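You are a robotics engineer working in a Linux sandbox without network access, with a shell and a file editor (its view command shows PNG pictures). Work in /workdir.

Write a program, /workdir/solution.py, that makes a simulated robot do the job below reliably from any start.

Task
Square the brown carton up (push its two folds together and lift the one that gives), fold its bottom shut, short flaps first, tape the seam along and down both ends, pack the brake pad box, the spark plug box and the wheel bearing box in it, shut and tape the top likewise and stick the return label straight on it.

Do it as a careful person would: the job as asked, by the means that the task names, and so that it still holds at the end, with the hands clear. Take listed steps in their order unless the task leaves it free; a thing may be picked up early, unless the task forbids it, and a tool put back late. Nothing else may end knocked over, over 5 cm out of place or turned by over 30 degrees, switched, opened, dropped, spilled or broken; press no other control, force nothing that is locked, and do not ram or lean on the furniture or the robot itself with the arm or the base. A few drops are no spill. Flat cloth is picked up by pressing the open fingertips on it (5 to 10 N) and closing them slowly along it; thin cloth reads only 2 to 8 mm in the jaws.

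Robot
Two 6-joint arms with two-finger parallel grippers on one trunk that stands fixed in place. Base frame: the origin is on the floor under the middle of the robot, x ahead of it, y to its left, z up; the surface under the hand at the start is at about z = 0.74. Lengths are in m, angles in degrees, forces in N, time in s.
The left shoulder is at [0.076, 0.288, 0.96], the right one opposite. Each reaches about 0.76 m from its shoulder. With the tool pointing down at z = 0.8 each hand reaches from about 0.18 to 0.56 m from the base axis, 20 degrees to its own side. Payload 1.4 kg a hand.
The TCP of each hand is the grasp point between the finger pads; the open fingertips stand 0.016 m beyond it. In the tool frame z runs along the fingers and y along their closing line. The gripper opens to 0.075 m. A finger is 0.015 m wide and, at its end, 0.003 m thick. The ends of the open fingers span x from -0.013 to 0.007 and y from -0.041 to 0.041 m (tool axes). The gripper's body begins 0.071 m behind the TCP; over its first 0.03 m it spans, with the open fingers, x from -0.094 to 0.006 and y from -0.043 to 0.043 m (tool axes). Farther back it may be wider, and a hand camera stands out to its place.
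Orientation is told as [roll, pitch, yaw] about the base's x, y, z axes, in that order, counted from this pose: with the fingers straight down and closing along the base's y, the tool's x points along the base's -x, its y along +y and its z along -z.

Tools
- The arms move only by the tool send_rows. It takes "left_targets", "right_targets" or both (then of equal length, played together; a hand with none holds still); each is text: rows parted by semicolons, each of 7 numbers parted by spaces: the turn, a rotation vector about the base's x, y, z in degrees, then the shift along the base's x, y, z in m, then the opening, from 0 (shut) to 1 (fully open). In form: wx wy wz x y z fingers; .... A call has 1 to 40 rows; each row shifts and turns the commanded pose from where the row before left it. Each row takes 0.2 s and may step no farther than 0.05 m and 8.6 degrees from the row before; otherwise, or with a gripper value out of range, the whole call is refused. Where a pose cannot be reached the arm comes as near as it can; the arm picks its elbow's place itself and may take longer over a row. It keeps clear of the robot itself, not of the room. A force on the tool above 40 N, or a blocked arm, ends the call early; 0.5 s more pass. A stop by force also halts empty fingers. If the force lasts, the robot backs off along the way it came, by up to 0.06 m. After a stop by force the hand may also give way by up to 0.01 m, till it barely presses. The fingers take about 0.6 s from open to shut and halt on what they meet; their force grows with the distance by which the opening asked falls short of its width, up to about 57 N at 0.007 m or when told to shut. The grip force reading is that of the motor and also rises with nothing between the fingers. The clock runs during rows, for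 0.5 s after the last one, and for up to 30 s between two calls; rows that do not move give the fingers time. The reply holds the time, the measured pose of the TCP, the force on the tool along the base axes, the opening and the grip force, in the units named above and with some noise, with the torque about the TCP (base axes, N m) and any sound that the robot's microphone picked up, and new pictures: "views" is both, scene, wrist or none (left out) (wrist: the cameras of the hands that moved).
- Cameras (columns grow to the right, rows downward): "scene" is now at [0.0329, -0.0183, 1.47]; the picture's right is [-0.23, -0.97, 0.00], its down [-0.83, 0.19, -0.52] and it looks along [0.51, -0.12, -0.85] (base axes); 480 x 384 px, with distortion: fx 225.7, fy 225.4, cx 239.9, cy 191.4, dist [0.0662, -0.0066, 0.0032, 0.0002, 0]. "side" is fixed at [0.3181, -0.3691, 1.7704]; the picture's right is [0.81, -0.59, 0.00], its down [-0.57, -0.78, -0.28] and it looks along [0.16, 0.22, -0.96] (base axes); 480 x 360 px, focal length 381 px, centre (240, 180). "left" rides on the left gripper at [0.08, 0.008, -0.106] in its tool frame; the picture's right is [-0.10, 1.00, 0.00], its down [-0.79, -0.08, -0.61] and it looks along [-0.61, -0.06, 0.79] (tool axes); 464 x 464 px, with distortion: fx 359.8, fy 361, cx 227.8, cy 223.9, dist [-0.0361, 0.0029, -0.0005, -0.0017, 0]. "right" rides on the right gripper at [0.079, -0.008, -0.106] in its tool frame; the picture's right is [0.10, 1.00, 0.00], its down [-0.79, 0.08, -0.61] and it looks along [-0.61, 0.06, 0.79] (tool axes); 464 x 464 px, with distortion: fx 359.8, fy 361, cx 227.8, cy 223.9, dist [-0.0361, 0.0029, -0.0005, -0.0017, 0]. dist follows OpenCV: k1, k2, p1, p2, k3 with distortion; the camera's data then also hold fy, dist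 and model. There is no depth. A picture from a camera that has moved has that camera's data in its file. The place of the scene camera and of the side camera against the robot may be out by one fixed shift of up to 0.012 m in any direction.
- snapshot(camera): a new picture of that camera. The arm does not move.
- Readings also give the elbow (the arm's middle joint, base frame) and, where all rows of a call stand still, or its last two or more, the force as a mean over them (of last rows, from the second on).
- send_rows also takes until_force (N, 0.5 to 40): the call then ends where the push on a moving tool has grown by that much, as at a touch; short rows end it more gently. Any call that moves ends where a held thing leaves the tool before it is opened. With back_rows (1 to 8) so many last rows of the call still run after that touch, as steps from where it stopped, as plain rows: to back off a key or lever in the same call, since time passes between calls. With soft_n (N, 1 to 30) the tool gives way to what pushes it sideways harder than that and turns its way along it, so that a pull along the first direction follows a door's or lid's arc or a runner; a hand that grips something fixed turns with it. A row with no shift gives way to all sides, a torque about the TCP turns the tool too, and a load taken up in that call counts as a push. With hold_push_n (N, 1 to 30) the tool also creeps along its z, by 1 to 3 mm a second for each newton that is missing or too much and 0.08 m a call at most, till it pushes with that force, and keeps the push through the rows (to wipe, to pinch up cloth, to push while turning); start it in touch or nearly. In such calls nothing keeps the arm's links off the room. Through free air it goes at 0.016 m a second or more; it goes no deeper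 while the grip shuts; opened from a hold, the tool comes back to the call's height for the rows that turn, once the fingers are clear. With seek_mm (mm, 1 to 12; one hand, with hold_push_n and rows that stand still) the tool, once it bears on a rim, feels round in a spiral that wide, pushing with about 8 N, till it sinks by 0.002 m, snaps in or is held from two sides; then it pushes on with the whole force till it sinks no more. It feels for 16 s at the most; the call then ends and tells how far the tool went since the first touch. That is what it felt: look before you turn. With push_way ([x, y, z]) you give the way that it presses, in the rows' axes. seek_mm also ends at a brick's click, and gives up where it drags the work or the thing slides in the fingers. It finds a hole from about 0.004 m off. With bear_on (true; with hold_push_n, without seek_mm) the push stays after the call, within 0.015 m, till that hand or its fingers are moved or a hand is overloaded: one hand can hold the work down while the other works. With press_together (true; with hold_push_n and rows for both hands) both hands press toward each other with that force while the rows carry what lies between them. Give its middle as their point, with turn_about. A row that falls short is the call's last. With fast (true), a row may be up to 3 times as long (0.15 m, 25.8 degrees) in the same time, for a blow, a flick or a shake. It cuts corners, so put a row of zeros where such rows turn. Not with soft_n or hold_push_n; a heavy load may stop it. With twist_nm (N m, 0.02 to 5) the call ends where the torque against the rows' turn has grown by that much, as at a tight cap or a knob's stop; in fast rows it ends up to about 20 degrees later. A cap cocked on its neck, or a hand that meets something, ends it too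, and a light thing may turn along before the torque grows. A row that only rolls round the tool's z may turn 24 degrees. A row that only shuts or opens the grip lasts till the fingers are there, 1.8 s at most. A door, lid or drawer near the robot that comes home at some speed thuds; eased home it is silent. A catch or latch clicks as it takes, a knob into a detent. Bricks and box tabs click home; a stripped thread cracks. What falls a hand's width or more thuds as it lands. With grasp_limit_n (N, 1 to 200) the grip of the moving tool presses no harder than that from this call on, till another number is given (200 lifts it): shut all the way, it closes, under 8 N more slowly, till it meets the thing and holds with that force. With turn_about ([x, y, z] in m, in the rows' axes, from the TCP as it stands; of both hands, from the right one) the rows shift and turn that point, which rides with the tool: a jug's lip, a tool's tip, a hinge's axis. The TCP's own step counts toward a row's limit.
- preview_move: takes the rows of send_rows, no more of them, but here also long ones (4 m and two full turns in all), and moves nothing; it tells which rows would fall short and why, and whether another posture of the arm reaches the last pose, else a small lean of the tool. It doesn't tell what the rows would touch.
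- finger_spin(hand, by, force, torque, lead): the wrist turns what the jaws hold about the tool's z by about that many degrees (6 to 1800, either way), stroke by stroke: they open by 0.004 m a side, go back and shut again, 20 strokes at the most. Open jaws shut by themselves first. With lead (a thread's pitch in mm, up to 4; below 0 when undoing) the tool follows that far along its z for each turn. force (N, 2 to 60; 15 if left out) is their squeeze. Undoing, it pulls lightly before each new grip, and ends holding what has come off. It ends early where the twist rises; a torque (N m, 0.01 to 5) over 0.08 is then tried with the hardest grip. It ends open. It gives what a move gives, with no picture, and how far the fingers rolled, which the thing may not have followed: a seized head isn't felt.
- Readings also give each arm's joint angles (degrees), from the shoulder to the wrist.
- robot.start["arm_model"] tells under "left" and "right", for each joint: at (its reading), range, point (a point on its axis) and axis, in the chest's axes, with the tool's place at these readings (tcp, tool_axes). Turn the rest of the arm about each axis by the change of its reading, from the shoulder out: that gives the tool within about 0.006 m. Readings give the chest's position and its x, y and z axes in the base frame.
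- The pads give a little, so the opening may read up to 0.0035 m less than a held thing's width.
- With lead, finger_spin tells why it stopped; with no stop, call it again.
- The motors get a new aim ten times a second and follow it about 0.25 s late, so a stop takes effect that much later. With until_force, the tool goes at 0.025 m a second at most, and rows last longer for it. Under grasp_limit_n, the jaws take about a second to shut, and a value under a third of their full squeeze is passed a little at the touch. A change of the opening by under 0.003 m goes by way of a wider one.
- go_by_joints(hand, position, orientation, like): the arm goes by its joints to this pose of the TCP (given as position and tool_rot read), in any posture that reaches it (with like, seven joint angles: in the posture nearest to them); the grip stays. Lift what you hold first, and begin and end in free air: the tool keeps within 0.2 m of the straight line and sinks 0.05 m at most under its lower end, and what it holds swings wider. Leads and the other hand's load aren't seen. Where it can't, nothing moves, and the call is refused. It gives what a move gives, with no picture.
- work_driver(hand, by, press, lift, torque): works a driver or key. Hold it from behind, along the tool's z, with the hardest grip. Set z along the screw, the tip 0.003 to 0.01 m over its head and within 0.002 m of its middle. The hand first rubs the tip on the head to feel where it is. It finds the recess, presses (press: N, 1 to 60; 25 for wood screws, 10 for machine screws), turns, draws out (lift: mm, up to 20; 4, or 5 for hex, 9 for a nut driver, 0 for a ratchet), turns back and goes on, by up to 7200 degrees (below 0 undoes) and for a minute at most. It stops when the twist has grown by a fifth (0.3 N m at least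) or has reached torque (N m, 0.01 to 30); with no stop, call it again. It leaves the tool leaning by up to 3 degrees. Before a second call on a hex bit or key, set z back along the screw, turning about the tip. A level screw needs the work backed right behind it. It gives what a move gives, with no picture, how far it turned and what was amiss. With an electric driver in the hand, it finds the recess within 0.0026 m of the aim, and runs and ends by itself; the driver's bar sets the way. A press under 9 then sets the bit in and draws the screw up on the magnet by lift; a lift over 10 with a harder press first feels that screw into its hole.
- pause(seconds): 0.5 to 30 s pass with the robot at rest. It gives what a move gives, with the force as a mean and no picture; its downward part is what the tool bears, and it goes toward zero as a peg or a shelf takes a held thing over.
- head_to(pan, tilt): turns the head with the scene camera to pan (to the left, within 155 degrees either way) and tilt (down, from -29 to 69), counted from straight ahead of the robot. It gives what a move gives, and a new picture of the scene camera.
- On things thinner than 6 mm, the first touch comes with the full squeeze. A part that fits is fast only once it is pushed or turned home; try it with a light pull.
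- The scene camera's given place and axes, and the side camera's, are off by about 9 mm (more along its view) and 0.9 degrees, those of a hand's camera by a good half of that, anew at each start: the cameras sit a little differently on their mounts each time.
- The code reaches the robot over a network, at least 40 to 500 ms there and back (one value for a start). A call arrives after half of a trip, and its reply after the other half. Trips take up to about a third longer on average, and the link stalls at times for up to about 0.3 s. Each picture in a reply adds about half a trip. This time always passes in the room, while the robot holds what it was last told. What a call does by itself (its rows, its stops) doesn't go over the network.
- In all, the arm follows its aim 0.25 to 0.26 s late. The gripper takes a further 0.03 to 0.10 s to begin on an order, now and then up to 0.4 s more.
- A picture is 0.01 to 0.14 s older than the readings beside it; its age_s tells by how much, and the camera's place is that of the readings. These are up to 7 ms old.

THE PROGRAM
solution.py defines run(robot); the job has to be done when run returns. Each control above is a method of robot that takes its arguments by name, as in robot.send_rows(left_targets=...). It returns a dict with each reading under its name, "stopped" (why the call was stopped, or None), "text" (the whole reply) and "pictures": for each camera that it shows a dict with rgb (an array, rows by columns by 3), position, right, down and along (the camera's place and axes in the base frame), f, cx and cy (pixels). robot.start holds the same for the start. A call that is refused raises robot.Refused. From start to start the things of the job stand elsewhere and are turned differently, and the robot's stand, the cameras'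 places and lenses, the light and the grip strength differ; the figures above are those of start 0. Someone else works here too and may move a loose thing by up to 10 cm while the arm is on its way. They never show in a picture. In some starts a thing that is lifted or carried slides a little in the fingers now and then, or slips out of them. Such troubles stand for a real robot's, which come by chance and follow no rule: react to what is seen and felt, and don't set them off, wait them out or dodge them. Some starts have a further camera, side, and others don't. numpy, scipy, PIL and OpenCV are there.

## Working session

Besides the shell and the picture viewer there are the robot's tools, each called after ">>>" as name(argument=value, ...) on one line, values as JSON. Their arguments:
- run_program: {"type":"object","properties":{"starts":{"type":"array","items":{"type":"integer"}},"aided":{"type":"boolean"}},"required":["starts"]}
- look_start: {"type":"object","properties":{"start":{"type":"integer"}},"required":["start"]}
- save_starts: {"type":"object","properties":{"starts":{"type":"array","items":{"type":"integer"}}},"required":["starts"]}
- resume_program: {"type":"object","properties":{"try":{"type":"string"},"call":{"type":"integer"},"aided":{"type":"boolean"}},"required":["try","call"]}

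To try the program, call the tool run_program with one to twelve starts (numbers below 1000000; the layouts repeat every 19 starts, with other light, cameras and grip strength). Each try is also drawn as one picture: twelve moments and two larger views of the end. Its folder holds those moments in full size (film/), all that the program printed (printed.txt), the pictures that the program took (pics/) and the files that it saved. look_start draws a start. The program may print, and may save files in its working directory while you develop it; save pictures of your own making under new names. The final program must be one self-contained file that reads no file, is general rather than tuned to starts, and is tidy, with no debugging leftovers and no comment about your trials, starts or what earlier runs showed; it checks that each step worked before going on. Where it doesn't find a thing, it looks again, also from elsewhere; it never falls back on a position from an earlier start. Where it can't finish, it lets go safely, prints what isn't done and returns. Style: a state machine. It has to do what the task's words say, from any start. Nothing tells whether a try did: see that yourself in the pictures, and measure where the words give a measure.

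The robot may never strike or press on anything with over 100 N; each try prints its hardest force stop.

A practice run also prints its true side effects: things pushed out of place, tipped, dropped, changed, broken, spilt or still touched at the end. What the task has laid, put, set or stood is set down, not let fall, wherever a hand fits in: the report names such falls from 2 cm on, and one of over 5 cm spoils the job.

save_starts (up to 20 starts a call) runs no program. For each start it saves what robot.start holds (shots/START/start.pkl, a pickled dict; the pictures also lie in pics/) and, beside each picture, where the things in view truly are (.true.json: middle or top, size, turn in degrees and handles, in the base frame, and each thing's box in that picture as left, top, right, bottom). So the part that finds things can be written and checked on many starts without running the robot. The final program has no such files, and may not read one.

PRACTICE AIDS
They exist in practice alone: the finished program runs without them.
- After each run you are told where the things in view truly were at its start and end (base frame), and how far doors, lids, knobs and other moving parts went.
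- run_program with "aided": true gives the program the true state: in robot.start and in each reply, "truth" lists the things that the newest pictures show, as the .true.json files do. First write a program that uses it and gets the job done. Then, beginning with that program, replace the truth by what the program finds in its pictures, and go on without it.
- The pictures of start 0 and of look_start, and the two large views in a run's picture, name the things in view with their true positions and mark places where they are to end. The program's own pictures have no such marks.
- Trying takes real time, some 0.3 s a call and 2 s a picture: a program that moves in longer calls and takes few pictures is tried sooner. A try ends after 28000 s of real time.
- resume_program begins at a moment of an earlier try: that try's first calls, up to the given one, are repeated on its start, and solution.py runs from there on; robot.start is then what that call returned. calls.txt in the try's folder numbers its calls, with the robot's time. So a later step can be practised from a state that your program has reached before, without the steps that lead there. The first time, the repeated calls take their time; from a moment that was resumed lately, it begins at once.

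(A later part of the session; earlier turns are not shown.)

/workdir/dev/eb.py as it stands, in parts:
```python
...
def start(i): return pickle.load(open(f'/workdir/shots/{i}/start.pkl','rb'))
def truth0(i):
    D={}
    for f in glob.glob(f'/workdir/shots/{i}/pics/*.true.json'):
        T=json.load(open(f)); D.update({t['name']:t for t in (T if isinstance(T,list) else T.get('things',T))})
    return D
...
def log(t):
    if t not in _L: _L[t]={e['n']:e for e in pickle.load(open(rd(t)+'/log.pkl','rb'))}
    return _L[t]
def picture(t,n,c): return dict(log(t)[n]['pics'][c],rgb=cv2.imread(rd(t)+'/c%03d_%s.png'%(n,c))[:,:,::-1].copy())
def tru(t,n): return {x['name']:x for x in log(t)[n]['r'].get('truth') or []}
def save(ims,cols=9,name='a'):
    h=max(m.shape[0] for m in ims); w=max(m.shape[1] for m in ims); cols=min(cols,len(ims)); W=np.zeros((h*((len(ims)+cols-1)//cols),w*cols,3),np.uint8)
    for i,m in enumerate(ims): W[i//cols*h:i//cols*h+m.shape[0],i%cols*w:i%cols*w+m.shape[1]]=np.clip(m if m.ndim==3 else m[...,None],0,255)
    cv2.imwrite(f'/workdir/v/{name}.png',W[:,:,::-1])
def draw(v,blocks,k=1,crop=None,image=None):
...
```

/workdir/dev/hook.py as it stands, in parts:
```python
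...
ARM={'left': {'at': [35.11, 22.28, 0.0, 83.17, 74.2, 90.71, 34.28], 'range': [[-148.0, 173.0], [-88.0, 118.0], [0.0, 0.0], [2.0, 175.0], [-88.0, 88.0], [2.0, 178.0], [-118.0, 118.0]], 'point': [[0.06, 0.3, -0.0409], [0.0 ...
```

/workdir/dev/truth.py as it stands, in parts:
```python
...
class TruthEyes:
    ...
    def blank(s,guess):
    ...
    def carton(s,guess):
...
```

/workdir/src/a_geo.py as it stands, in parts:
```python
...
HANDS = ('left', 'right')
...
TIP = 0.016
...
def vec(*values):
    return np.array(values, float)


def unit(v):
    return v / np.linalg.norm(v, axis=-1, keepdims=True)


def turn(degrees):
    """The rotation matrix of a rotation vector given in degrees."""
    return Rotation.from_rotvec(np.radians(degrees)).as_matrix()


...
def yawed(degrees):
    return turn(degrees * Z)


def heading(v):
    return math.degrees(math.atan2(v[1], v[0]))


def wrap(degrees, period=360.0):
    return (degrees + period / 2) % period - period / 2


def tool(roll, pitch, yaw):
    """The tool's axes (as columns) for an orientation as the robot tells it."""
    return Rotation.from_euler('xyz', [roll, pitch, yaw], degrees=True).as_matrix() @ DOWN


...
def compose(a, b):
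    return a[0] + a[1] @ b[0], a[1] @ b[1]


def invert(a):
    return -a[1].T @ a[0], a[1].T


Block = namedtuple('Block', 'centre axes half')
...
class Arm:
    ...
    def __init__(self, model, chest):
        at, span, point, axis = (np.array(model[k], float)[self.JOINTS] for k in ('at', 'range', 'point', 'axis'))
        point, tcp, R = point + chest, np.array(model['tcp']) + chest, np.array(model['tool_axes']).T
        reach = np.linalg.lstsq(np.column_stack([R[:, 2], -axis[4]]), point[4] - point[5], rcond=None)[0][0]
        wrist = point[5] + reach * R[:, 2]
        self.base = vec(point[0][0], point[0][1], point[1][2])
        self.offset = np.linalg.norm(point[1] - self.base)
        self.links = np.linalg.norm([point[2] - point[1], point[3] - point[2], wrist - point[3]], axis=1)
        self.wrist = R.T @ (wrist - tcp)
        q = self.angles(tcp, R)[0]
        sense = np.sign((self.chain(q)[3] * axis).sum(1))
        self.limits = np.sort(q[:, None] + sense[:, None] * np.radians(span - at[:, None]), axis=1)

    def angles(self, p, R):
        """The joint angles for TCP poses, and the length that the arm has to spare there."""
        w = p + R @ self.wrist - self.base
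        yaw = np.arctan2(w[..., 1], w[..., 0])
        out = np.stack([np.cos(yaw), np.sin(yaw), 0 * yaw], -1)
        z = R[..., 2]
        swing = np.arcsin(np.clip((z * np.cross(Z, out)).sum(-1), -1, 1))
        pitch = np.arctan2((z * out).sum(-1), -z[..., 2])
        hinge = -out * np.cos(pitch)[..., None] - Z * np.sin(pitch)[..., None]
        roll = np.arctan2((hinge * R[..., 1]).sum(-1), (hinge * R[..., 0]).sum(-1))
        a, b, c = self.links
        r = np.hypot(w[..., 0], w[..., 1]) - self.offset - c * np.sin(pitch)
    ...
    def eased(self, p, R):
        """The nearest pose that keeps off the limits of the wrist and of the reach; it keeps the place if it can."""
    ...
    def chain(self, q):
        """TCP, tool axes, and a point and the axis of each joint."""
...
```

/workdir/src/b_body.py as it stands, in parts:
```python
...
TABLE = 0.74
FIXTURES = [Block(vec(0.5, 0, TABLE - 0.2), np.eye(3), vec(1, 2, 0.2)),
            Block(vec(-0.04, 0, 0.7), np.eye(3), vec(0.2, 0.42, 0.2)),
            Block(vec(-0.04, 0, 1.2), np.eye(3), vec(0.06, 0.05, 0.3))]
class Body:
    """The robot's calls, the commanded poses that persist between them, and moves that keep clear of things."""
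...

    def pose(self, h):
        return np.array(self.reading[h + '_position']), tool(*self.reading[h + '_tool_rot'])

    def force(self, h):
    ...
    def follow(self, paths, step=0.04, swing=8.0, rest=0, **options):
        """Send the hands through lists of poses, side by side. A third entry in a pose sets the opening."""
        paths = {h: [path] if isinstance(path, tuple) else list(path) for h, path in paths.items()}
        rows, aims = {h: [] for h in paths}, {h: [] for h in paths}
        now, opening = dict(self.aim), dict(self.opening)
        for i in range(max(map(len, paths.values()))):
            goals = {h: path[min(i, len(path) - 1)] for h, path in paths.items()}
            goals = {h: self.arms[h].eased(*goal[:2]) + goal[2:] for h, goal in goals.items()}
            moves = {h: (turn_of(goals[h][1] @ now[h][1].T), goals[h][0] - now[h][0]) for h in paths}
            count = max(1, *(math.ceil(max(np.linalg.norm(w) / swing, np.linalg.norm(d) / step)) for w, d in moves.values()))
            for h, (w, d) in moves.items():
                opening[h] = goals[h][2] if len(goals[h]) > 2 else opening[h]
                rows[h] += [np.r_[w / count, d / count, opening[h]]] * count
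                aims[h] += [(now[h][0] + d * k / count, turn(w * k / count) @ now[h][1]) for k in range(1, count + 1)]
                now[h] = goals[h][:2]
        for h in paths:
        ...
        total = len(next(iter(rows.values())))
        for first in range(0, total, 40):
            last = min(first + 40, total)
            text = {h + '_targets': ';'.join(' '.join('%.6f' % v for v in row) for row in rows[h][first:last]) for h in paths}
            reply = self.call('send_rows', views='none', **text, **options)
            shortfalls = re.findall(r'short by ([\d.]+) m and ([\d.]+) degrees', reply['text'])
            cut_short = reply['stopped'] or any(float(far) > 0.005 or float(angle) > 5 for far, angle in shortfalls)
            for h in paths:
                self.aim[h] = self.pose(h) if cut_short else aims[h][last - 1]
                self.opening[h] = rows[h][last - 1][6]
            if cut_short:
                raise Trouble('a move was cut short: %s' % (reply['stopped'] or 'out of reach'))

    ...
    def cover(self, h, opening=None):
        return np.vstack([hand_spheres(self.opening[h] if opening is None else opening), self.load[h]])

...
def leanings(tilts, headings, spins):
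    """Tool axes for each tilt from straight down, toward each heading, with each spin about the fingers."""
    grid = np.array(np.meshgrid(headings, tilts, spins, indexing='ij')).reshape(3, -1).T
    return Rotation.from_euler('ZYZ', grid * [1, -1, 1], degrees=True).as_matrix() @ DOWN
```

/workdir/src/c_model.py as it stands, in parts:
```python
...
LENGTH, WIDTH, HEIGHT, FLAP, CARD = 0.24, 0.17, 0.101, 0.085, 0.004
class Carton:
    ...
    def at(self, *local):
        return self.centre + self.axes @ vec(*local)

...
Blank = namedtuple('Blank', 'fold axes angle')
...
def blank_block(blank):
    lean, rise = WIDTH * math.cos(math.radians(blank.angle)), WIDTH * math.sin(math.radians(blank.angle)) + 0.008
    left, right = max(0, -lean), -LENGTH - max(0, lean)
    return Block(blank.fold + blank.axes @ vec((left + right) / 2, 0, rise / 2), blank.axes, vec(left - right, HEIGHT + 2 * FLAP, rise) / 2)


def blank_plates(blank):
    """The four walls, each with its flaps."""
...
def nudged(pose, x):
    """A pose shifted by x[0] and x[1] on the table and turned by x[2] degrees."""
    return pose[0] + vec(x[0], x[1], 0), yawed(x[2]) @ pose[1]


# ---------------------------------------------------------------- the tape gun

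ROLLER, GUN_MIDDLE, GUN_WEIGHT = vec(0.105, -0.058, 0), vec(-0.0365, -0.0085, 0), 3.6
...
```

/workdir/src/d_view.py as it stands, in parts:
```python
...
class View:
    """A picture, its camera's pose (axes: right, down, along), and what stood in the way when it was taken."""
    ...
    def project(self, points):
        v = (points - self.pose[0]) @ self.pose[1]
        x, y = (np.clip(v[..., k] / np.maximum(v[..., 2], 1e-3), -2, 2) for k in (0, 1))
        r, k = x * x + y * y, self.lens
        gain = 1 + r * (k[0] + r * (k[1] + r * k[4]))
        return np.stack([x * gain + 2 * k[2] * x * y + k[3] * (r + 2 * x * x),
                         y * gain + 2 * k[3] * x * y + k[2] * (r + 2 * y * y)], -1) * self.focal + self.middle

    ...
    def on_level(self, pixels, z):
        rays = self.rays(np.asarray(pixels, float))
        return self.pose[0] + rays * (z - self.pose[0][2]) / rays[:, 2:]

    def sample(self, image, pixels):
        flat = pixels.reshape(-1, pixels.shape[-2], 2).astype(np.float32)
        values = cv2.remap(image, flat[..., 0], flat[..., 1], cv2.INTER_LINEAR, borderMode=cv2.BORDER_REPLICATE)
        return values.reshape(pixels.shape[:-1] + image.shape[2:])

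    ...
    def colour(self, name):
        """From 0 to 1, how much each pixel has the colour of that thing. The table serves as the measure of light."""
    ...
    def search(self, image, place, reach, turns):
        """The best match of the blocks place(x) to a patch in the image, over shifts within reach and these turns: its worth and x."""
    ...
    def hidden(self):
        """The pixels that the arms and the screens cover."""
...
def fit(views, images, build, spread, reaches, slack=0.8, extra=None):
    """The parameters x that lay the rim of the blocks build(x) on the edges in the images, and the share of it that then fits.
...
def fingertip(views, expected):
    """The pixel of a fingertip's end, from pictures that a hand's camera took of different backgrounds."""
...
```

```bash
cd /workdir && cat dev/hook.py | head -120; cat dev/base.py; cat dev/xroute.py dev/xstep.py | head -40; cat dev/probe.py | head -40
```

```text
import pickle, sys, time
np.set_printoptions(precision=4,suppress=True,linewidth=200)
A=vec
def R2rpy(R): return Rotation.from_matrix(R@DOWN).as_euler('xyz',degrees=True)
class Dev(Body):
    def __init__(s,robot,state=None):
        if state and 'arm_model' not in robot.start:
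            robot.start['arm_model']=ARM
        Body.__init__(s,robot); s.log=[]; s.n=0; s.last=robot.start
        if state:
            s.aim={h:(np.array(state[h][0]),tool(*state[h][1])) for h in HANDS}; s.opening={h:state[h][2] for h in HANDS}; s.n=state['n']
    def state(s):
        d={h:([round(float(v),5) for v in s.aim[h][0]],[round(float(v),3) for v in R2rpy(s.aim[h][1])],float(s.opening[h])) for h in HANDS}; d['n']=s.n
        return d
    def call(s,name,**k):
        if s.log: s.log[-1]['state']=s.state()
        r=Body.call(s,name,**k); s.n+=1; s.last=r
        if 'heard' in r.get('text',''): print('   >>',s.n,r['text'].split('heard')[1].split('\n')[0])
        s.log.append(dict(n=s.n,name=name,state=s.state(),r={k:v for k,v in s.reading.items() if k!='pictures'},pics={c:{a:b for a,b in p.items() if a!='rgb'} for c,p in r['pictures'].items()}))
        for c,p in r['pictures'].items(): cv2.imwrite('c%03d_%s.png'%(s.n,c),np.ascontiguousarray(p['rgb'][:,:,::-1]))
        return r
    def flush(s):
        if s.log: s.log[-1]['state']=s.state()
        pickle.dump(s.log,open('log.pkl','wb'))
    def truth(s): return {t['name']:t for t in s.last.get('truth') or []}
    def rep(s,tag='',cam='scene'):
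        for c in cam.split(): s.call('snapshot',camera=c)
        T=s.truth(); c=T.get('brown carton',{})
        print(s.n,tag,'Fl',s.force('left').round(),'Fr',s.force('right').round(),c.get('centre'),c.get('yaw'),c.get('tilt'),'|',' '.join('%s %.0f'%(''.join(w[0] for w in n.split()[2:]),t['now']) for n,t in T.items() if 'now' in t and 'back wall' not in n and abs(t['now'])>2.5))
        for n,t in T.items():
            if ('tape' in n or 'strip' in n) and 'gun' not in n: print(t)
def run(robot):
    b=Dev(robot,globals().get('STATE'))
    try: exp(b)
    except Trouble as e: print('TROUBLE',b.n,e,[v for k,v in b.last.items() if 'reach' in k])
    finally: b.flush()
def seq(L): return {h:[w[h] for w in L] for h in L[0]}
ARM={'left': {'at': [35.11, 22.28, 0.0, 83.17, 74.2, 90.71, 34.28], 'range': [[-148.0, 173.0], [-88.0, 118.0], [0.0, 0.0], [2.0, 175.0], [-88.0, 88.0], [2.0, 178.0], [-118.0, 118.0]], 'point': [[0.06, 0.3, -0.0409], [0.0763, 0.2885, 0.0], [0.0763, 0.2885, 0.0], [0.1582, 0.2309, 0.2443], [0.3645, 0.0859, 0.2368], [0.3972, 0.0629, 0.1631], [0.3653, 0.0859, 0.1275]], 'axis': [[0.0, 0.0, -1.0], [0.5752, 0.818, 0.0], [0.0, 0.0, 0.0], [0.5752, 0.818, 0.0], [0.5752, 0.818, 0.0], [0.818, -0.5752, 0.006], [-0.012, -0.0068, 0.9999]], 'slides': [False, False, False, False, False, False, False], 'tcp': [0.3229, 0.0874, -0.004], 'tool_axes': [[-0.9998, 0.0145, -0.0119], [0.0144, 0.9999, 0.0069], [0.012, 0.0068, -0.9999]]}, 'right': {'at': [8.15, 2.92, 0.0, 107.4, 69.72, 90.65, 7.78], 'range': [[-148.0, 173.0], [-88.0, 118.0], [0.0, 0.0], [2.0, 175.0], [-88.0, 88.0], [2.0, 178.0], [-118.0, 118.0]], 'point': [[0.06, -0.3, -0.0409], [0.0798, -0.2971, 0.0], [0.0798, -0.2971, 0.0], [0.0931, -0.2952, 0.2637], [0.3412, -0.2597, 0.2348], [0.3802, -0.2541, 0.1608], [0.3412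, -0.2601, 0.1255]], 'axis': [[0.0, 0.0, 1.0], [-0.1417, 0.9899, 0.0], [0.0, 0.0, 0.0], [-0.1417, 0.9899, 0.0], [-0.1417, 0.9899, 0.0], [-0.9899, -0.1417, 0.0006], [0.001, -0.0113, -0.9999]], 'slides': [False, False, False, False, False, False, False], 'tcp': [0.2973, -0.2619, -0.0055], 'tool_axes': [[-1.0, -0.0064, -0.0009], [-0.0064, 0.9999, -0.0113], [0.001, -0.0113, -0.9999]]}}
exec(open('/workdir/src/a_geo.py').read()); exec(open('/workdir/src/b_body.py').read()); exec(open('/workdir/src/c_model.py').read()); exec(open('/workdir/dev/hook.py').read())
class _R:
    start=pickle.load(open('/workdir/shots/14/start.pkl','rb'))
B=Body(_R)
_route=Body.route
def route(s,h,start,goal,blocks,margin=0.025):
    try: return _route(s,h,start,goal,blocks,margin)
    except NoWay:
        for p in(start,goal):
            q=s.arms[h].angles(*p)[0]; g=s.gaps(h,q,blocks)[0]; print(h,p[0],np.degrees(q).round(),'room',s.arms[h].room(*p).round(),'gap',g.min().round(3),g.argmin(),'own',s.gaps(h,q,blocks,None,False)[0].min().round(3))
        raise
Body.route=route
_follow=Body.follow
def follow(s,paths,**k):
    fr=sys._getframe(1).f_code.co_name
    if fr in STEP and not DRY:
        P={h:[p] if isinstance(p,tuple) else p for h,p in paths.items()}
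        for i in range(max(map(len,P.values()))):
            _follow(s,{h:p[min(i,len(p)-1)] for h,p in P.items()},**k)
            for c in CAMS.split() if s.n>=globals().get('FROM',0) else (): s.call('snapshot',camera=c)
            T=s.truth(); c=T.get('brown carton',{})
            print(s.n,*['%s %s F %s'%(h[0],*((s.tip(h).round(3),s.force(h).round()) if fr!='roll' else (rollpos(s),(s.job.carton.axes.T@s.force(h)).round()))) for h in P],c.get('centre'),c.get('yaw'),c.get('tilt'),' '.join('%s %.0f'%(''.join(w[0] for w in n.split()[2:]),t['now']) for n,t in T.items() if 'now' in t and abs(t['now'])>2.5))
    else: _follow(s,paths,**k)
Body.follow=follow
def rollpos(s):
    g=compose(s.pose('right'),invert(s.job.grasp)); K=s.job.carton; return '%s al %.0f'%((K.axes.T@(g[0]+g[1]@ROLLER-K.centre)-0.053*Z).round(3),math.degrees(math.atan2(-g[1][:,0]@K.axes[:,0],-g[1][2,0])))
def look_at(job,h,target,way,dist,opening=1,park=False):
    b=job.body; cam=vec(0.08,0,-0.106)
    Rs=leanings(range(0,95,10),range(-180,180,15),range(-180,180,30)); al=Rs@unit(vec(-0.61,0,0.79)+0.2*vec(0.79,0,0.61))
    p=target-dist*al-Rs@cam
    w=b.worth(h,p[:,None],Rs[:,None],[job.everything()],opening,margin=0.02,touching=False)
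    k=np.argmax(np.minimum(w,0.6)*3+al@unit(way)); 
    b.bring({h:(p[k],Rs[k],opening)},job.everything()); b.call('snapshot',camera=h); print('look',b.n,h,w[k].round(2),(al[k]@unit(way)).round(2))
    if park: job.park()
def fix(s):
    s.gun=s.eyes.gun(s.gun_guess); s.grasp=None; s.body.load['right']=np.zeros((0,4)); s.carton.flaps=[90]*4; s.see_carton()
def pinch_axes(G,slew,dip,flip):
    z=turn(slew*Z)@(X*math.cos(math.radians(dip))-Z*math.sin(math.radians(dip))); y=unit(Z-z*z[2])*flip
    return G@np.column_stack([np.cross(y,z),y,z])
def lab(b,tag='',cams='scene'):
    for c in cams.split(): b.call('snapshot',camera=c)
    t=b.truth().get('return label',{}); print(b.n,tag,'tip',b.tip('left'),'F',b.force('left').round(),b.width('left'),t.get('centre'),t.get('yaw'),t.get('tilt'),t.get('foot_top_z'))
```

```bash
cd /workdir && cat > /tmp/x.py <<'E'
exec(open('/workdir/dev/eb.py').read())
ims=[]
for s in (0,2,4,7,10,11,13,16):
    v=View(picture('067_start%d'%s,3,'scene')); ims.append(v.rgb)
save(ims,4)
E
python3 /tmp/x.py
```

```text
(no output)
```

View /workdir/v/a.png

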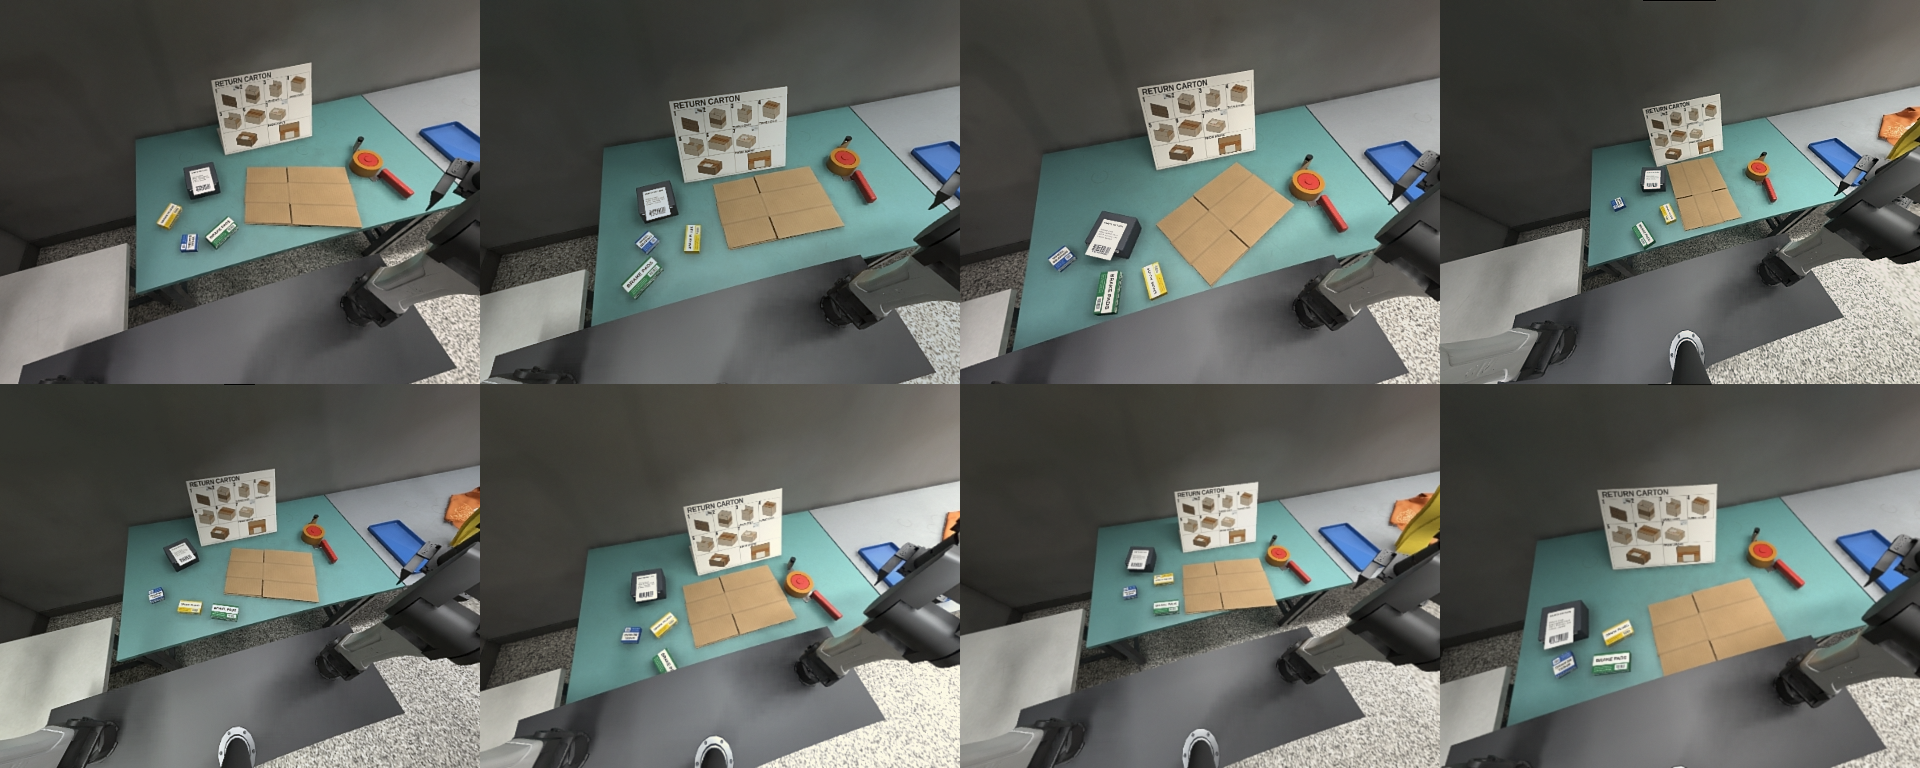

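```bash
cd /workdir && python3 - <<'E'
import re
s=open('src/a_geo.py').read()
s=s.replace("""        self.limits = np.sort(q[:, None] + sense[:, None] * np.radians(span - at[:, None]), axis=1)
""","""        self.limits = np.sort(q[:, None] + sense[:, None] * np.radians(span - at[:, None]), axis=1)
        self.errors = np.zeros(6)

    def calibrate(self, errors):
        \"\"\"Note by how much the joints truly stand beyond their readings.\"\"\"
        self.limits, self.errors = self.limits + (errors - self.errors)[:, None], errors

    def true(self, pose):
        return self.chain(self.angles(*pose)[0] + self.errors)[:2]

    def told(self, pose):
        return self.chain(self.angles(*pose)[0] - self.errors)[:2]
""")
open('src/a_geo.py','w').write(s)
s=open('src/b_body.py').read()
s=s.replace("""    def pose(self, h):
        return np.array(self.reading[h + '_position']), tool(*self.reading[h + '_tool_rot'])
""","""    def read_pose(self, h):
        return np.array(self.reading[h + '_position']), tool(*self.reading[h + '_tool_rot'])

    def pose(self, h):
        return self.arms[h].true(self.read_pose(h))

    def calibrate(self, h, errors):
        told = self.arms[h].told(self.aim[h])
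        self.arms[h].calibrate(errors)
        self.aim[h] = self.arms[h].true(told)
""")
s=s.replace("now, opening = dict(self.aim), dict(self.opening)","now, opening = {h: self.arms[h].told(self.aim[h]) for h in paths}, dict(self.opening)")
s=s.replace("goals = {h: self.arms[h].eased(*goal[:2]) + goal[2:] for h, goal in goals.items()}","goals = {h: self.arms[h].told(self.arms[h].eased(*goal[:2])) + goal[2:] for h, goal in goals.items()}")
s=s.replace("self.aim[h] = self.pose(h) if cut_short else aims[h][last - 1]","self.aim[h] = self.pose(h) if cut_short else self.arms[h].true(aims[h][last - 1])")
open('src/b_body.py','w').write(s)
E
cat > /tmp/x.py <<'E'
exec(open('/workdir/dev/eb.py').read())
for s in (0,2,4,7,14):
    T=truth0(s)
    for n in ('leaflet','label feeder','return label','red tape gun','brown carton'):
        if n in T: print(s,{k:v for k,v in T[n].items() if k not in('box',)})
for s in (0,4): print([k for k in start(s) if k!='pictures'], {k:v for k,v in start(s)['pictures']['scene'].items() if k!='rgb'})
E
python3 /tmp/x.py | cut -c1-420
```

```text
0 {'name': 'label feeder', 'centre': [0.611, -0.01, 0.777], 'size': [0.12, 0.118, 0.075], 'yaw': -90.0, 'tilt': 0, 'foot_top_z': [0.74, 0.815]}
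0 {'name': 'return label', 'centre': [0.585, -0.01, 0.815], 'size': [0.076, 0.114, 0.0], 'yaw': -90.0, 'tilt': 0, 'foot_top_z': [0.814, 0.816]}
0 {'name': 'brown carton', 'centre': [0.495, -0.277, 0.742], 'size': [0.24, 0.101, 0.004], 'yaw': -108.0, 'tilt': 0, 'foot_top_z': [0.74, 0.743]}
2 {'name': 'leaflet', 'centre': [0.69, -0.224, 0.873], 'size': [0.42, 0.193, 0.265], 'yaw': -92.0, 'tilt': 0, 'foot_top_z': [0.74, 1.005]}
2 {'name': 'label feeder', 'centre': [0.513, 0.095, 0.777], 'size': [0.12, 0.118, 0.075], 'yaw': -87.0, 'tilt': 0, 'foot_top_z': [0.74, 0.815]}
2 {'name': 'return label', 'centre': [0.487, 0.093, 0.815], 'size': [0.076, 0.114, 0.0], 'yaw': -87.0, 'tilt': 0, 'foot_top_z': [0.814, 0.816]}
2 {'name': 'brown carton', 'centre': [0.428, -0.23, 0.742], 'size': [0.24, 0.101, 0.004], 'yaw': -92.0, 'tilt': 0, 'foot_top_z': [0.74, 0.743]}
4 {'name': 'label feeder', 'centre': [0.411, 0.138, 0.777], 'size': [0.12, 0.118, 0.075], 'yaw': -119.0, 'tilt': 0, 'foot_top_z': [0.74, 0.815]}
4 {'name': 'return label', 'centre': [0.388, 0.151, 0.815], 'size': [0.076, 0.114, 0.0], 'yaw': -119.0, 'tilt': 0, 'foot_top_z': [0.814, 0.816]}
4 {'name': 'brown carton', 'centre': [0.366, -0.155, 0.742], 'size': [0.24, 0.101, 0.004], 'yaw': -63.0, 'tilt': 0, 'foot_top_z': [0.74, 0.743]}
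7 {'name': 'label feeder', 'centre': [0.603, -0.019, 0.777], 'size': [0.12, 0.118, 0.075], 'yaw': -103.0, 'tilt': 0, 'foot_top_z': [0.74, 0.815]}
7 {'name': 'return label', 'centre': [0.578, -0.013, 0.815], 'size': [0.076, 0.114, 0.0], 'yaw': -103.0, 'tilt': 0, 'foot_top_z': [0.814, 0.816]}
7 {'name': 'red tape gun', 'centre': [0.484, -0.561, 0.769], 'size': [0.307, 0.125, 0.058], 'yaw': -15.0, 'tilt': 0, 'foot_top_z': [0.74, 0.798], 'handles': [[0.389, -0.554, 0.769]]}
7 {'name': 'brown carton', 'centre': [0.422, -0.237, 0.742], 'size': [0.24, 0.101, 0.004], 'yaw': -1.0, 'tilt': 0, 'foot_top_z': [0.74, 0.743]}
14 {'name': 'label feeder', 'centre': [0.611, 0.19, 0.777], 'size': [0.12, 0.118, 0.075], 'yaw': -90.0, 'tilt': 0, 'foot_top_z': [0.74, 0.815]}
14 {'name': 'return label', 'centre': [0.585, 0.19, 0.815], 'size': [0.076, 0.114, 0.0], 'yaw': -90.0, 'tilt': 0, 'foot_top_z': [0.814, 0.816]}
14 {'name': 'brown carton', 'centre': [0.46, -0.06, 0.742], 'size': [0.24, 0.101, 0.004], 'yaw': -90.0, 'tilt': 0, 'foot_top_z': [0.74, 0.743]}
['stopped', 'text', 't', 'left_position', 'left_tool_rot', 'left_ft_force', 'left_ft_torque', 'left_opening', 'left_gripper_force', 'left_joint angles', 'left_elbow', 'right_position', 'right_tool_rot', 'right_ft_force', 'right_ft_torque', 'right_opening', 'right_gripper_force', 'right_joint angles', 'right_elbow', 'chest position', 'chest axes', 'head pan, tilt', 'arm_model'] {'position': array([ 0.0329, -0.0183,  1
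['stopped', 'text', 't', 'left_position', 'left_tool_rot', 'left_ft_force', 'left_ft_torque', 'left_opening', 'left_gripper_force', 'left_joint angles', 'left_elbow', 'right_position', 'right_tool_rot', 'right_ft_force', 'right_ft_torque', 'right_opening', 'right_gripper_force', 'right_joint angles', 'right_elbow', 'chest position', 'chest axes', 'head pan, tilt', 'arm_model'] {'position': array([ 0.0256, -0.0014,  1
```

```bash
cd /workdir && cat > /tmp/x.py <<'E'
exec(open('/workdir/dev/eb.py').read())
for s in (0,2,4,7,10,11,13,16):
    v=View(picture('067_start%d'%s,3,'scene'))
    d=cv2.morphologyEx((v.colour('table')>0.5).astype(np.uint8),cv2.MORPH_OPEN,np.ones((3,3)))
    n,l,st,_=cv2.connectedComponentsWithStats(d); m=np.isin(l,[k for k in range(1,n) if st[k,4]>300])
    hull=cv2.convexHull(np.argwhere(m)[:,::-1].astype(np.int32)); P=cv2.approxPolyDP(hull,4,True)[:,0]
    print(s,v.pose[0],v.focal[0].round(),v.on_level(P,0.74)[:,:2].round(2).tolist(), start(s)['chest position'])
    if s in(2,4,11,16): print('    z.9',v.on_level(P,0.9)[:,0].round(3), v.on_level(P,0.87)[:,0].round(3))
E
python3 /tmp/x.py | cut -c1-420
```

```text
0 [ 0.0372 -0.0222  1.4752] 226.0 [[0.3, -0.95], [0.27, -0.9], [0.25, 0.18], [0.26, 0.24], [0.93, 0.24], [0.99, -0.96], [0.36, -0.98]] [0.0, 0.0001, 0.9599]
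2 [ 0.0374 -0.0222  1.4753] 228.0 [[0.25, -0.92], [0.16, -0.72], [0.2, 0.3], [0.9, 0.28], [0.89, -0.93]] [-0.0002, 0.0001, 0.96]
    z.9 [0.207 0.135 0.164 0.714 0.702] [0.216 0.14  0.17  0.75  0.737]
4 [ 0.0374 -0.0224  1.4753] 240.0 [[0.28, -0.79], [0.18, -0.62], [0.2, 0.41], [0.88, 0.41], [0.9, -0.78]] [0.0001, 0.0001, 0.9598]
    z.9 [0.226 0.152 0.163 0.699 0.709] [0.236 0.158 0.17  0.733 0.744]
7 [ 0.0373 -0.0222  1.4752] 171.0 [[0.31, -0.94], [0.27, -0.67], [0.28, 0.29], [0.99, 0.28], [1.02, -0.92]] [0.0001, 0.0001, 0.9601]
10 [ 0.0374 -0.0223  1.4753] 188.0 [[0.3, -0.85], [0.28, 0.33], [0.3, 0.36], [1.03, 0.36], [1.02, -0.86]] [-0.0, 0.0002, 0.9601]
11 [ 0.0373 -0.0222  1.4752] 196.0 [[0.27, -0.77], [0.19, -0.64], [0.16, -0.51], [0.2, 0.42], [0.85, 0.42], [0.84, -0.77]] [0.0001, -0.0, 0.9599]
    z.9 [0.223 0.159 0.13  0.168 0.675 0.669] [0.233 0.166 0.135 0.174 0.709 0.702]
13 [ 0.0375 -0.0223  1.4754] 178.0 [[0.33, -0.84], [0.3, -0.61], [0.33, 0.35], [1.04, 0.33], [1.02, -0.85]] [-0.0001, -0.0, 0.9601]
16 [ 0.0375 -0.0225  1.4754] 218.0 [[0.24, -0.81], [0.17, -0.72], [0.19, 0.42], [0.89, 0.41], [0.9, -0.81]] [-0.0, -0.0, 0.9601]
    z.9 [0.195 0.14  0.154 0.707 0.71 ] [0.203 0.145 0.16  0.742 0.745]
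```

```bash
cd /workdir && python3 - <<'E'
s=open('src/c_model.py').read()
s=s.replace('''# ---------------------------------------------------------------- the tape gun
''','''# ---------------------------------------------------------------- the other things

BOXES = {'spark': vec(0.09, 0.048, 0.026) / 2, 'brake': vec(0.105, 0.054, 0.034) / 2, 'bearing': vec(0.054, 0.054, 0.024) / 2}
FEEDER, LABEL, STAND = vec(0.118, 0.12, 0.075) / 2, vec(0.114, 0.076, 0.0004) / 2, vec(0.193, 0.42, 0.265) / 2


def standing(half, pose):
    """The block of that size that stands on the table at a pose."""
    return Block(vec(pose[0][0], pose[0][1], TABLE + half[2]), pose[1], half)


def label_on(feeder):
    """The label on its feeder; it juts out toward the feeder's -x."""
    return Block(feeder.centre + feeder.axes @ vec(-0.026, 0, FEEDER[2]), feeder.axes, LABEL)


def sheet_on(stand):
    return Block(stand.centre + stand.axes @ vec(SX, 0, 0), stand.axes @ turn(SL * Y), vec(0.001, STAND[1], STAND[2] / math.cos(math.radians(SL))))
SX,SL=-0.03,25

''')
open('src/c_model.py','w').write(s)
E
cat > src/d_eyes.py <<'E'


# ---------------------------------------------------------------- finding things

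GAZE = (-15, 55)
FINGER_ENDS = np.array([(0.0052, side * 0.0392, TIP) for side in (1, -1)])
JOINT_DOUBT = np.radians((0.6, 0.8, 0.8, 1.2, 1.2, 3.0))
HAND_CAMERA_DOUBT, HEAD_CAMERA_DOUBT = (0.005, 0.005, 0.01, 0.5, 0.5, 0.5), (0.008, 0.008, 0.012, 0.8, 0.8, 0.8)


class Unseen(Trouble):
    """A thing was not found in the pictures."""


def offset_pose(x):
    return x[:3], turn(x[3:])


def patches(mask, opening=1):
    """The pixels (column, row) of each patch in a mask, the largest patch first."""
    mask = cv2.morphologyEx(mask.astype(np.uint8), cv2.MORPH_OPEN, np.ones((opening,) * 2, np.uint8))
    count, labels, stats, _ = cv2.connectedComponentsWithStats(mask)
    return [np.argwhere(labels == n)[:, ::-1].astype(float) for n in 1 + np.argsort(-stats[1:, 4])[:12]]


def moved_blank(blank, x):
    middle = blank_block(blank).centre * (1, 1, 0)
    return Blank(middle + vec(x[0], x[1], 0) + yawed(x[2]) @ (blank.fold - middle), yawed(x[2]) @ blank.axes, blank.angle + sum(x[3:]))


class Eyes:
    """Takes pictures with calibrated cameras and finds the things of the job in them."""

    def __init__(self, body):
        self.body, self.gaze, self.table = body, None, None
        self.mounts = {camera: np.zeros(6) for camera in ('scene', *HANDS)}

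    def look(self, camera='scene', screens=(), gaze=GAZE):
        body = self.body
        if camera == 'scene' and gaze != self.gaze:
            body.call('head_to', pan=gaze[0], tilt=gaze[1])
            self.gaze = gaze
        view = View(body.call('snapshot', camera=camera)['pictures'][camera])
        view.camera, view.given = camera, view.pose
        if camera in HANDS:
            view.angles = body.arms[camera].angles(*body.read_pose(camera))[0]
            view.given = compose(invert(body.read_pose(camera)), view.pose)
        self.mount(view, self.mounts[camera], body.arms[camera].errors if camera in HANDS else None)
        for h in HANDS:
            centres, radii = body.arms[h].spheres(body.arms[h].angles(*body.pose(h))[0], body.cover(h))
            spheres = np.c_[centres, radii + 0.003]
            view.spheres = np.vstack([view.spheres, spheres[np.linalg.norm(centres - view.pose[0], axis=1) > radii + 0.065]])
        view.screens = [FIXTURES[1], *screens]
        return view

    def mount(self, view, offset, errors=None):
        """Set a view's pose for this offset of its camera and these errors of its arm's joints."""
        view.pose = compose(view.given, offset_pose(offset))
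        if errors is not None:
            view.pose = compose(self.body.arms[view.camera].chain(view.angles + errors)[:2], view.pose)

    def aims(self, h, targets, distance, blocks, opening=1.0):
        """Free tool poses with which the hand's camera has one of the targets that far away, above its fingers."""
        R = np.repeat(leanings(range(0, 76, 15), range(-180, 180, 30), range(-180, 180, 30)), len(targets), 0)
        sight = R @ unit(vec(-0.45, 0, 0.9))
        p = np.tile(targets, (len(R) // len(targets), 1)) - distance * sight - R @ vec(0.08, 0, -0.106)
        free = self.body.worth(h, p[:, None], R[:, None], [blocks], opening, margin=0.03, touching=False) > 0.7
        return p[free], R[free], sight[free]

    def calibration_poses(self, h, blank, blocks, count=8):
        """Poses that show two or more corners of the flat carton and differ much in each joint."""
        block = blank_block(blank)
        corners = block.centre + (np.array([(i, j, 0) for i in (1, -1) for j in (1, -1)]) * block.half) @ block.axes.T
        p, R, sight = self.aims(h, np.vstack([block.centre, (corners + 2 * block.centre) / 3]), 0.39, blocks)
        seen = np.einsum('nij,nci->ncj', R @ turn(-38 * Y), corners - (p + R @ vec(0.08, 0, -0.106))[:, None])
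        down, across = -seen[..., 0] / seen[..., 2], seen[..., 1] / seen[..., 2]
        good = (((np.abs(across) < 0.54) & (down > -0.54) & (down < 0.2)).sum(1) >= 2) & (sight[:, 2] < -0.6)
        p, R = p[good], R[good]
        q = self.body.arms[h].angles(p, R)[0] * (2, 1.5, 1.5, 1, 1, 0.6)
        apart, chosen = np.linalg.norm(q - q.mean(0), axis=1), []
        for _ in range(min(count, len(q))):
            chosen.append(np.argmax(apart))
            apart = np.minimum(apart if len(chosen) > 1 else np.inf, np.linalg.norm(q - q[chosen[-1]], axis=1))
        return [(p[k], R[k], 1.0) for k in sorted(chosen, key=lambda k: q[k, 5])]

    def calibrate(self, views, scene, blank):
        """Find the errors of the joints and of the cameras' mounts from views of the flat carton. Returns how well they fit."""
        ends = {}
        for h in HANDS:
            own = [view for view in views if view.camera == h]
            ends[h] = own[0], [fingertip(own, pixel) for pixel in own[0].project(self.finger_ends(own[0], self.body.arms[h].errors))]
        part = lambda x, h: (x[4 + 12 * HANDS.index(h):][:6], x[10 + 12 * HANDS.index(h):][:6])

        def build(x):
            for view in views:
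                self.mount(view, *part(x, view.camera))
            return blank_plates(moved_blank(blank, x[:4]))

        def finger_misses(x):
            return np.concatenate([[]] + [(pixel - found) / 1.5 for h, (view, pixels) in ends.items()
                                          for pixel, found in zip(view.project(self.finger_ends(view, part(x, h)[1])), pixels) if found is not None])

        spread = np.r_[0.015, 0.015, 1.5, 0.5, 2 * [*HAND_CAMERA_DOUBT, *JOINT_DOUBT]]
        x, share = fit(views, [view.colour('card') for view in views], build, spread, (50, 25, 12, 8), 4, finger_misses)
        if share < 0.6:
            return share
        for h in HANDS:
            self.mounts[h] = part(x, h)[0]
            self.body.calibrate(h, part(x, h)[1])
        plates = build(x)

        def build_scene(x):
            self.mount(scene, x)
            return plates

        self.mounts['scene'], scene_share = fit([scene], [scene.colour('card')], build_scene, HEAD_CAMERA_DOUBT, (8, 4, 2))
        print('   calibrated', round(share, 2), round(scene_share, 2), [[k is not None for k in e[1]] for e in ends.values()], x[:4].round(3), *[(h[0], (self.mounts[h] * [1e3, 1e3, 1e3, 1, 1, 1]).round(1), h in HANDS and np.degrees(self.body.arms[h].errors).round(1)) for h in self.mounts])  # DEV
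        return min(share, scene_share)

    def finger_ends(self, view, errors):
        p, R = self.body.arms[view.camera].chain(view.angles + errors)[:2]
        return p + FINGER_ENDS @ R.T

    # ------------------------------------------------------------ things on the table

    def find_table(self, view):
        """Note the corners of what is seen of the table."""
        pixels = np.vstack([patch for patch in patches(view.colour('table') > 0.5, 3) if len(patch) > 300] or [np.zeros((0, 2))])
        if len(pixels) < 2000:
            raise Unseen('the table is not seen')
        self.table = cv2.convexHull(view.on_level(pixels, TABLE)[:, :2].astype(np.float32))

    def within_table(self, points):
        """How far inside the table's edge each point lies."""
        return np.array([cv2.pointPolygonTest(self.table, (float(x), float(y)), True) for x, y in np.reshape(points, (-1, 3))[:, :2]])

    def spots(self, view, mask, height, opening=1):
        """The patches of a mask that lie on the table, as points at that height above it."""
        found = [view.on_level(patch, TABLE + height) for patch in patches(mask & ~view.hidden(), opening)]
        return [points for points in found if self.within_table(points.mean(0))[0] > -0.03]

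    def match(self, view, image, blocks_at, pose, reach, turns):
        """The pose near a given one at which some blocks cover a patch in the image, and how well they do."""
        worth, x = view.search(image, lambda x: blocks_at(nudged(pose, x)), reach, turns)
        pose, scale = nudged(pose, x), view.focal[0] / np.linalg.norm(pose[0] - view.pose[0])
        x, share = fit([view], [image], lambda x: blocks_at(nudged(pose, x)), (0.01, 0.01, 8),
                       [max(2, scale * k) for k in (0.012, 0.006, 0.003)], max(0.8, 0.0012 * scale))
        return nudged(pose, x), share

    def stand(self, view):
        image = view.colour('white')
        for points in self.spots(view, image > 0.5, 0.13, 3):
            if len(points) > 400:
                pose, share = self.match(view, image, lambda pose: [sheet_on(standing(STAND, pose))], (points.mean(0), np.eye(3)), 0.12, range(-20, 21, 5))
                if share > 0.4:
                    return standing(STAND, pose)
        raise Unseen('the leaflet is not seen')

    def feeder(self, view):
        dark, white = view.colour('dark'), view.colour('white')
        for points in self.spots(view, cv2.dilate(dark, np.ones((3, 3))) > 0.5, 0.05, 3):
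            if len(points) > 60 and self.within_table(points.mean(0))[0] > 0.03:
                blocks_at = lambda pose: [standing(FEEDER, pose), label_on(standing(FEEDER, pose))]
                pose, share = self.match(view, np.maximum(dark, white), blocks_at, (points.mean(0), np.eye(3)), 0.06, range(-70, 71, 7))
                if share > 0.4:
                    return standing(FEEDER, pose)
        raise Unseen('the label feeder is not seen')

    def box(self, view, name):
        image = 1 - view.colour('table')
        for points in self.spots(view, view.colour(name) > 0.5, 0.015)[:3]:
            pose, share = self.match(view, image, lambda pose: [standing(BOXES[name], pose)], (points.mean(0), np.eye(3)), 0.035, range(-90, 90, 9))
            if share > 0.5:
                return standing(BOXES[name], pose)
        raise Unseen('the %s box is not seen' % name)

    def flat_blank(self, view):
        """The flat carton, wherever it lies. The slots between its flaps tell left from right."""
        image = view.colour('card') * (1 - view.colour('tape'))
        for points in self.spots(view, image > 0.5, 0, 3)[:1]:
            blank_at = lambda pose: Blank((pose[0] + pose[1][:, 0] * (LENGTH + WIDTH) / 2) * (1, 1, 0) + TABLE * Z, pose[1], 0.0)
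            pose, share = self.match(view, image, lambda pose: blank_plates(blank_at(pose)), (points.mean(0), np.eye(3)), 0.08, range(0, 180, 6))
            blanks = [blank_at((pose[0], yawed(half_turn) @ pose[1])) for half_turn in (0, 180)]
            slots = np.array([[(-WIDTH + dx, side * y, 0.008) for side in (1, -1) for y in np.linspace(0.065, 0.125, 8)] for dx in (-0.004, 0, 0.004)])
            if share > 0.5:
                return min(blanks, key=lambda blank: view.sample(view.rgb[..., 0], view.project(blank.fold + slots @ blank.axes.T)).min(0).mean())
        raise Unseen('the flat carton is not seen')
E
cat >> dev/eb.py <<'E'
exec(open('/workdir/src/d_eyes.py').read())
class Replay(Body):
    def __init__(s,t):
        L=log(t); s.t=t; r=dict(L[min(L)]['r']); r.setdefault('arm_model',ARM); r.setdefault('chest position',[0,0,.96])
        Body.__init__(s,type('R',(),dict(start=r))); s.n=None
    def call(s,name,**k):
        if name!='snapshot': return
        e=log(s.t)[s.n]; s.reading=e['r']; s.opening={h:e['state'][h][2] for h in HANDS}
        return dict(pictures={k['camera']:picture(s.t,s.n,k['camera'])})
def eyes(t): return Eyes(Replay(t))
def look(E,n,cam='scene',screens=()): E.body.n=n; return E.look(cam,screens)
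def shots(t,cam): return [n for n,e in log(t).items() if cam in e['pics']]
E
cat > /tmp/x.py <<'E'
exec(open('/workdir/dev/eb.py').read())
ims=[]
for s in (0,2,4,7,10,11,13,16):
    t='067_start%d'%s; E=eyes(t); v=look(E,3); T={**truth0(s),**tru(t,3)}; E.find_table(v); bl=[]; out=[]
    for nm,tn,f,per in [('stand','leaflet',lambda:E.stand(v),90),('feeder','label feeder',lambda:E.feeder(v),90),('spark','spark plug box',lambda:E.box(v,'spark'),180),('brake','brake pad box',lambda:E.box(v,'brake'),180),('bearing','wheel bearing box',lambda:E.box(v,'bearing'),90),('blank','brown carton',lambda:E.flat_blank(v),360)]:
        t0=time.time()
        try: b=f()
        except Unseen as e: out.append(nm+' UNSEEN'); continue
        bl.append(blank_plates(b) if nm=='blank' else [sheet_on(b)] if nm=='stand' else [b,label_on(b)] if nm=='feeder' else [b])
        c=b.fold-0.12*b.axes[:,0] if nm=='blank' else b.centre
        if tn in T: out.append('%s %s %.0f (%.1fs)'%(nm,((c-T[tn]['centre'])[:2]*1000).round().astype(int),wrap(heading(b.axes[:,0])-T[tn]['yaw']-180*(nm=='blank'),per),time.time()-t0))
    print(s,*out,sep=' | '); ims.append(draw(v,bl,2,(vec(0.5,-0.15,0.8),480)))
save(ims,4)
E
python3 /tmp/x.py | cut -c1-420
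```

```text
0 | feeder [ 2 -3] 1 (0.4s) | spark [-18 -11] 1 (0.3s) | brake [-10 -10] -0 (0.3s) | bearing [-13 -10] 2 (0.1s) | blank [ -9 -11] 1 (0.5s)
2 | stand UNSEEN | feeder [ 19 -12] 2 (0.3s) | spark [  4 -11] -5 (0.2s) | brake [ 8 -8] -1 (0.2s) | bearing [11 -9] -1 (0.2s) | blank [  2 -15] -1 (0.3s)
4 | feeder [ 2 18] 2 (0.1s) | spark [ 6 14] -3 (0.2s) | brake [ 8 14] 2 (0.1s) | bearing [ 6 13] 1 (0.1s) | blank [10 14] 1 (0.2s)
7 | feeder [ 10 -20] -2 (0.4s) | spark [ 10 -16] 6 (0.2s) | brake [ 11 -15] 1 (0.2s) | bearing [  9 -14] 2 (0.2s) | blank UNSEEN
10 | spark [24  4] 3 (0.1s) | brake [27  2] -3 (0.1s) | bearing [30  8] -1 (0.1s) | blank [24  1] 0 (0.1s)
11 | stand [34 17] -1 (0.1s) | feeder [27 20] 8 (0.1s) | spark [13 17] -2 (0.1s) | brake [14 13] 6 (0.1s) | bearing [13 16] 3 (0.1s) | blank [15 17] 1 (0.1s)
13 | spark [ 1 -6] -1 (0.1s) | brake [-6 -1] -1 (0.1s) | bearing [ 5 -2] 1 (0.1s) | blank [-4 -5] -1 (0.2s)
16 | stand [0 3] 2 (0.2s) | feeder [ 0 14] 1 (0.2s) | spark [1 6] 5 (0.1s) | brake [ 2 10] -1 (0.1s) | bearing [ 2 13] -1 (0.1s) | blank [7 3] 1 (0.2s)
```

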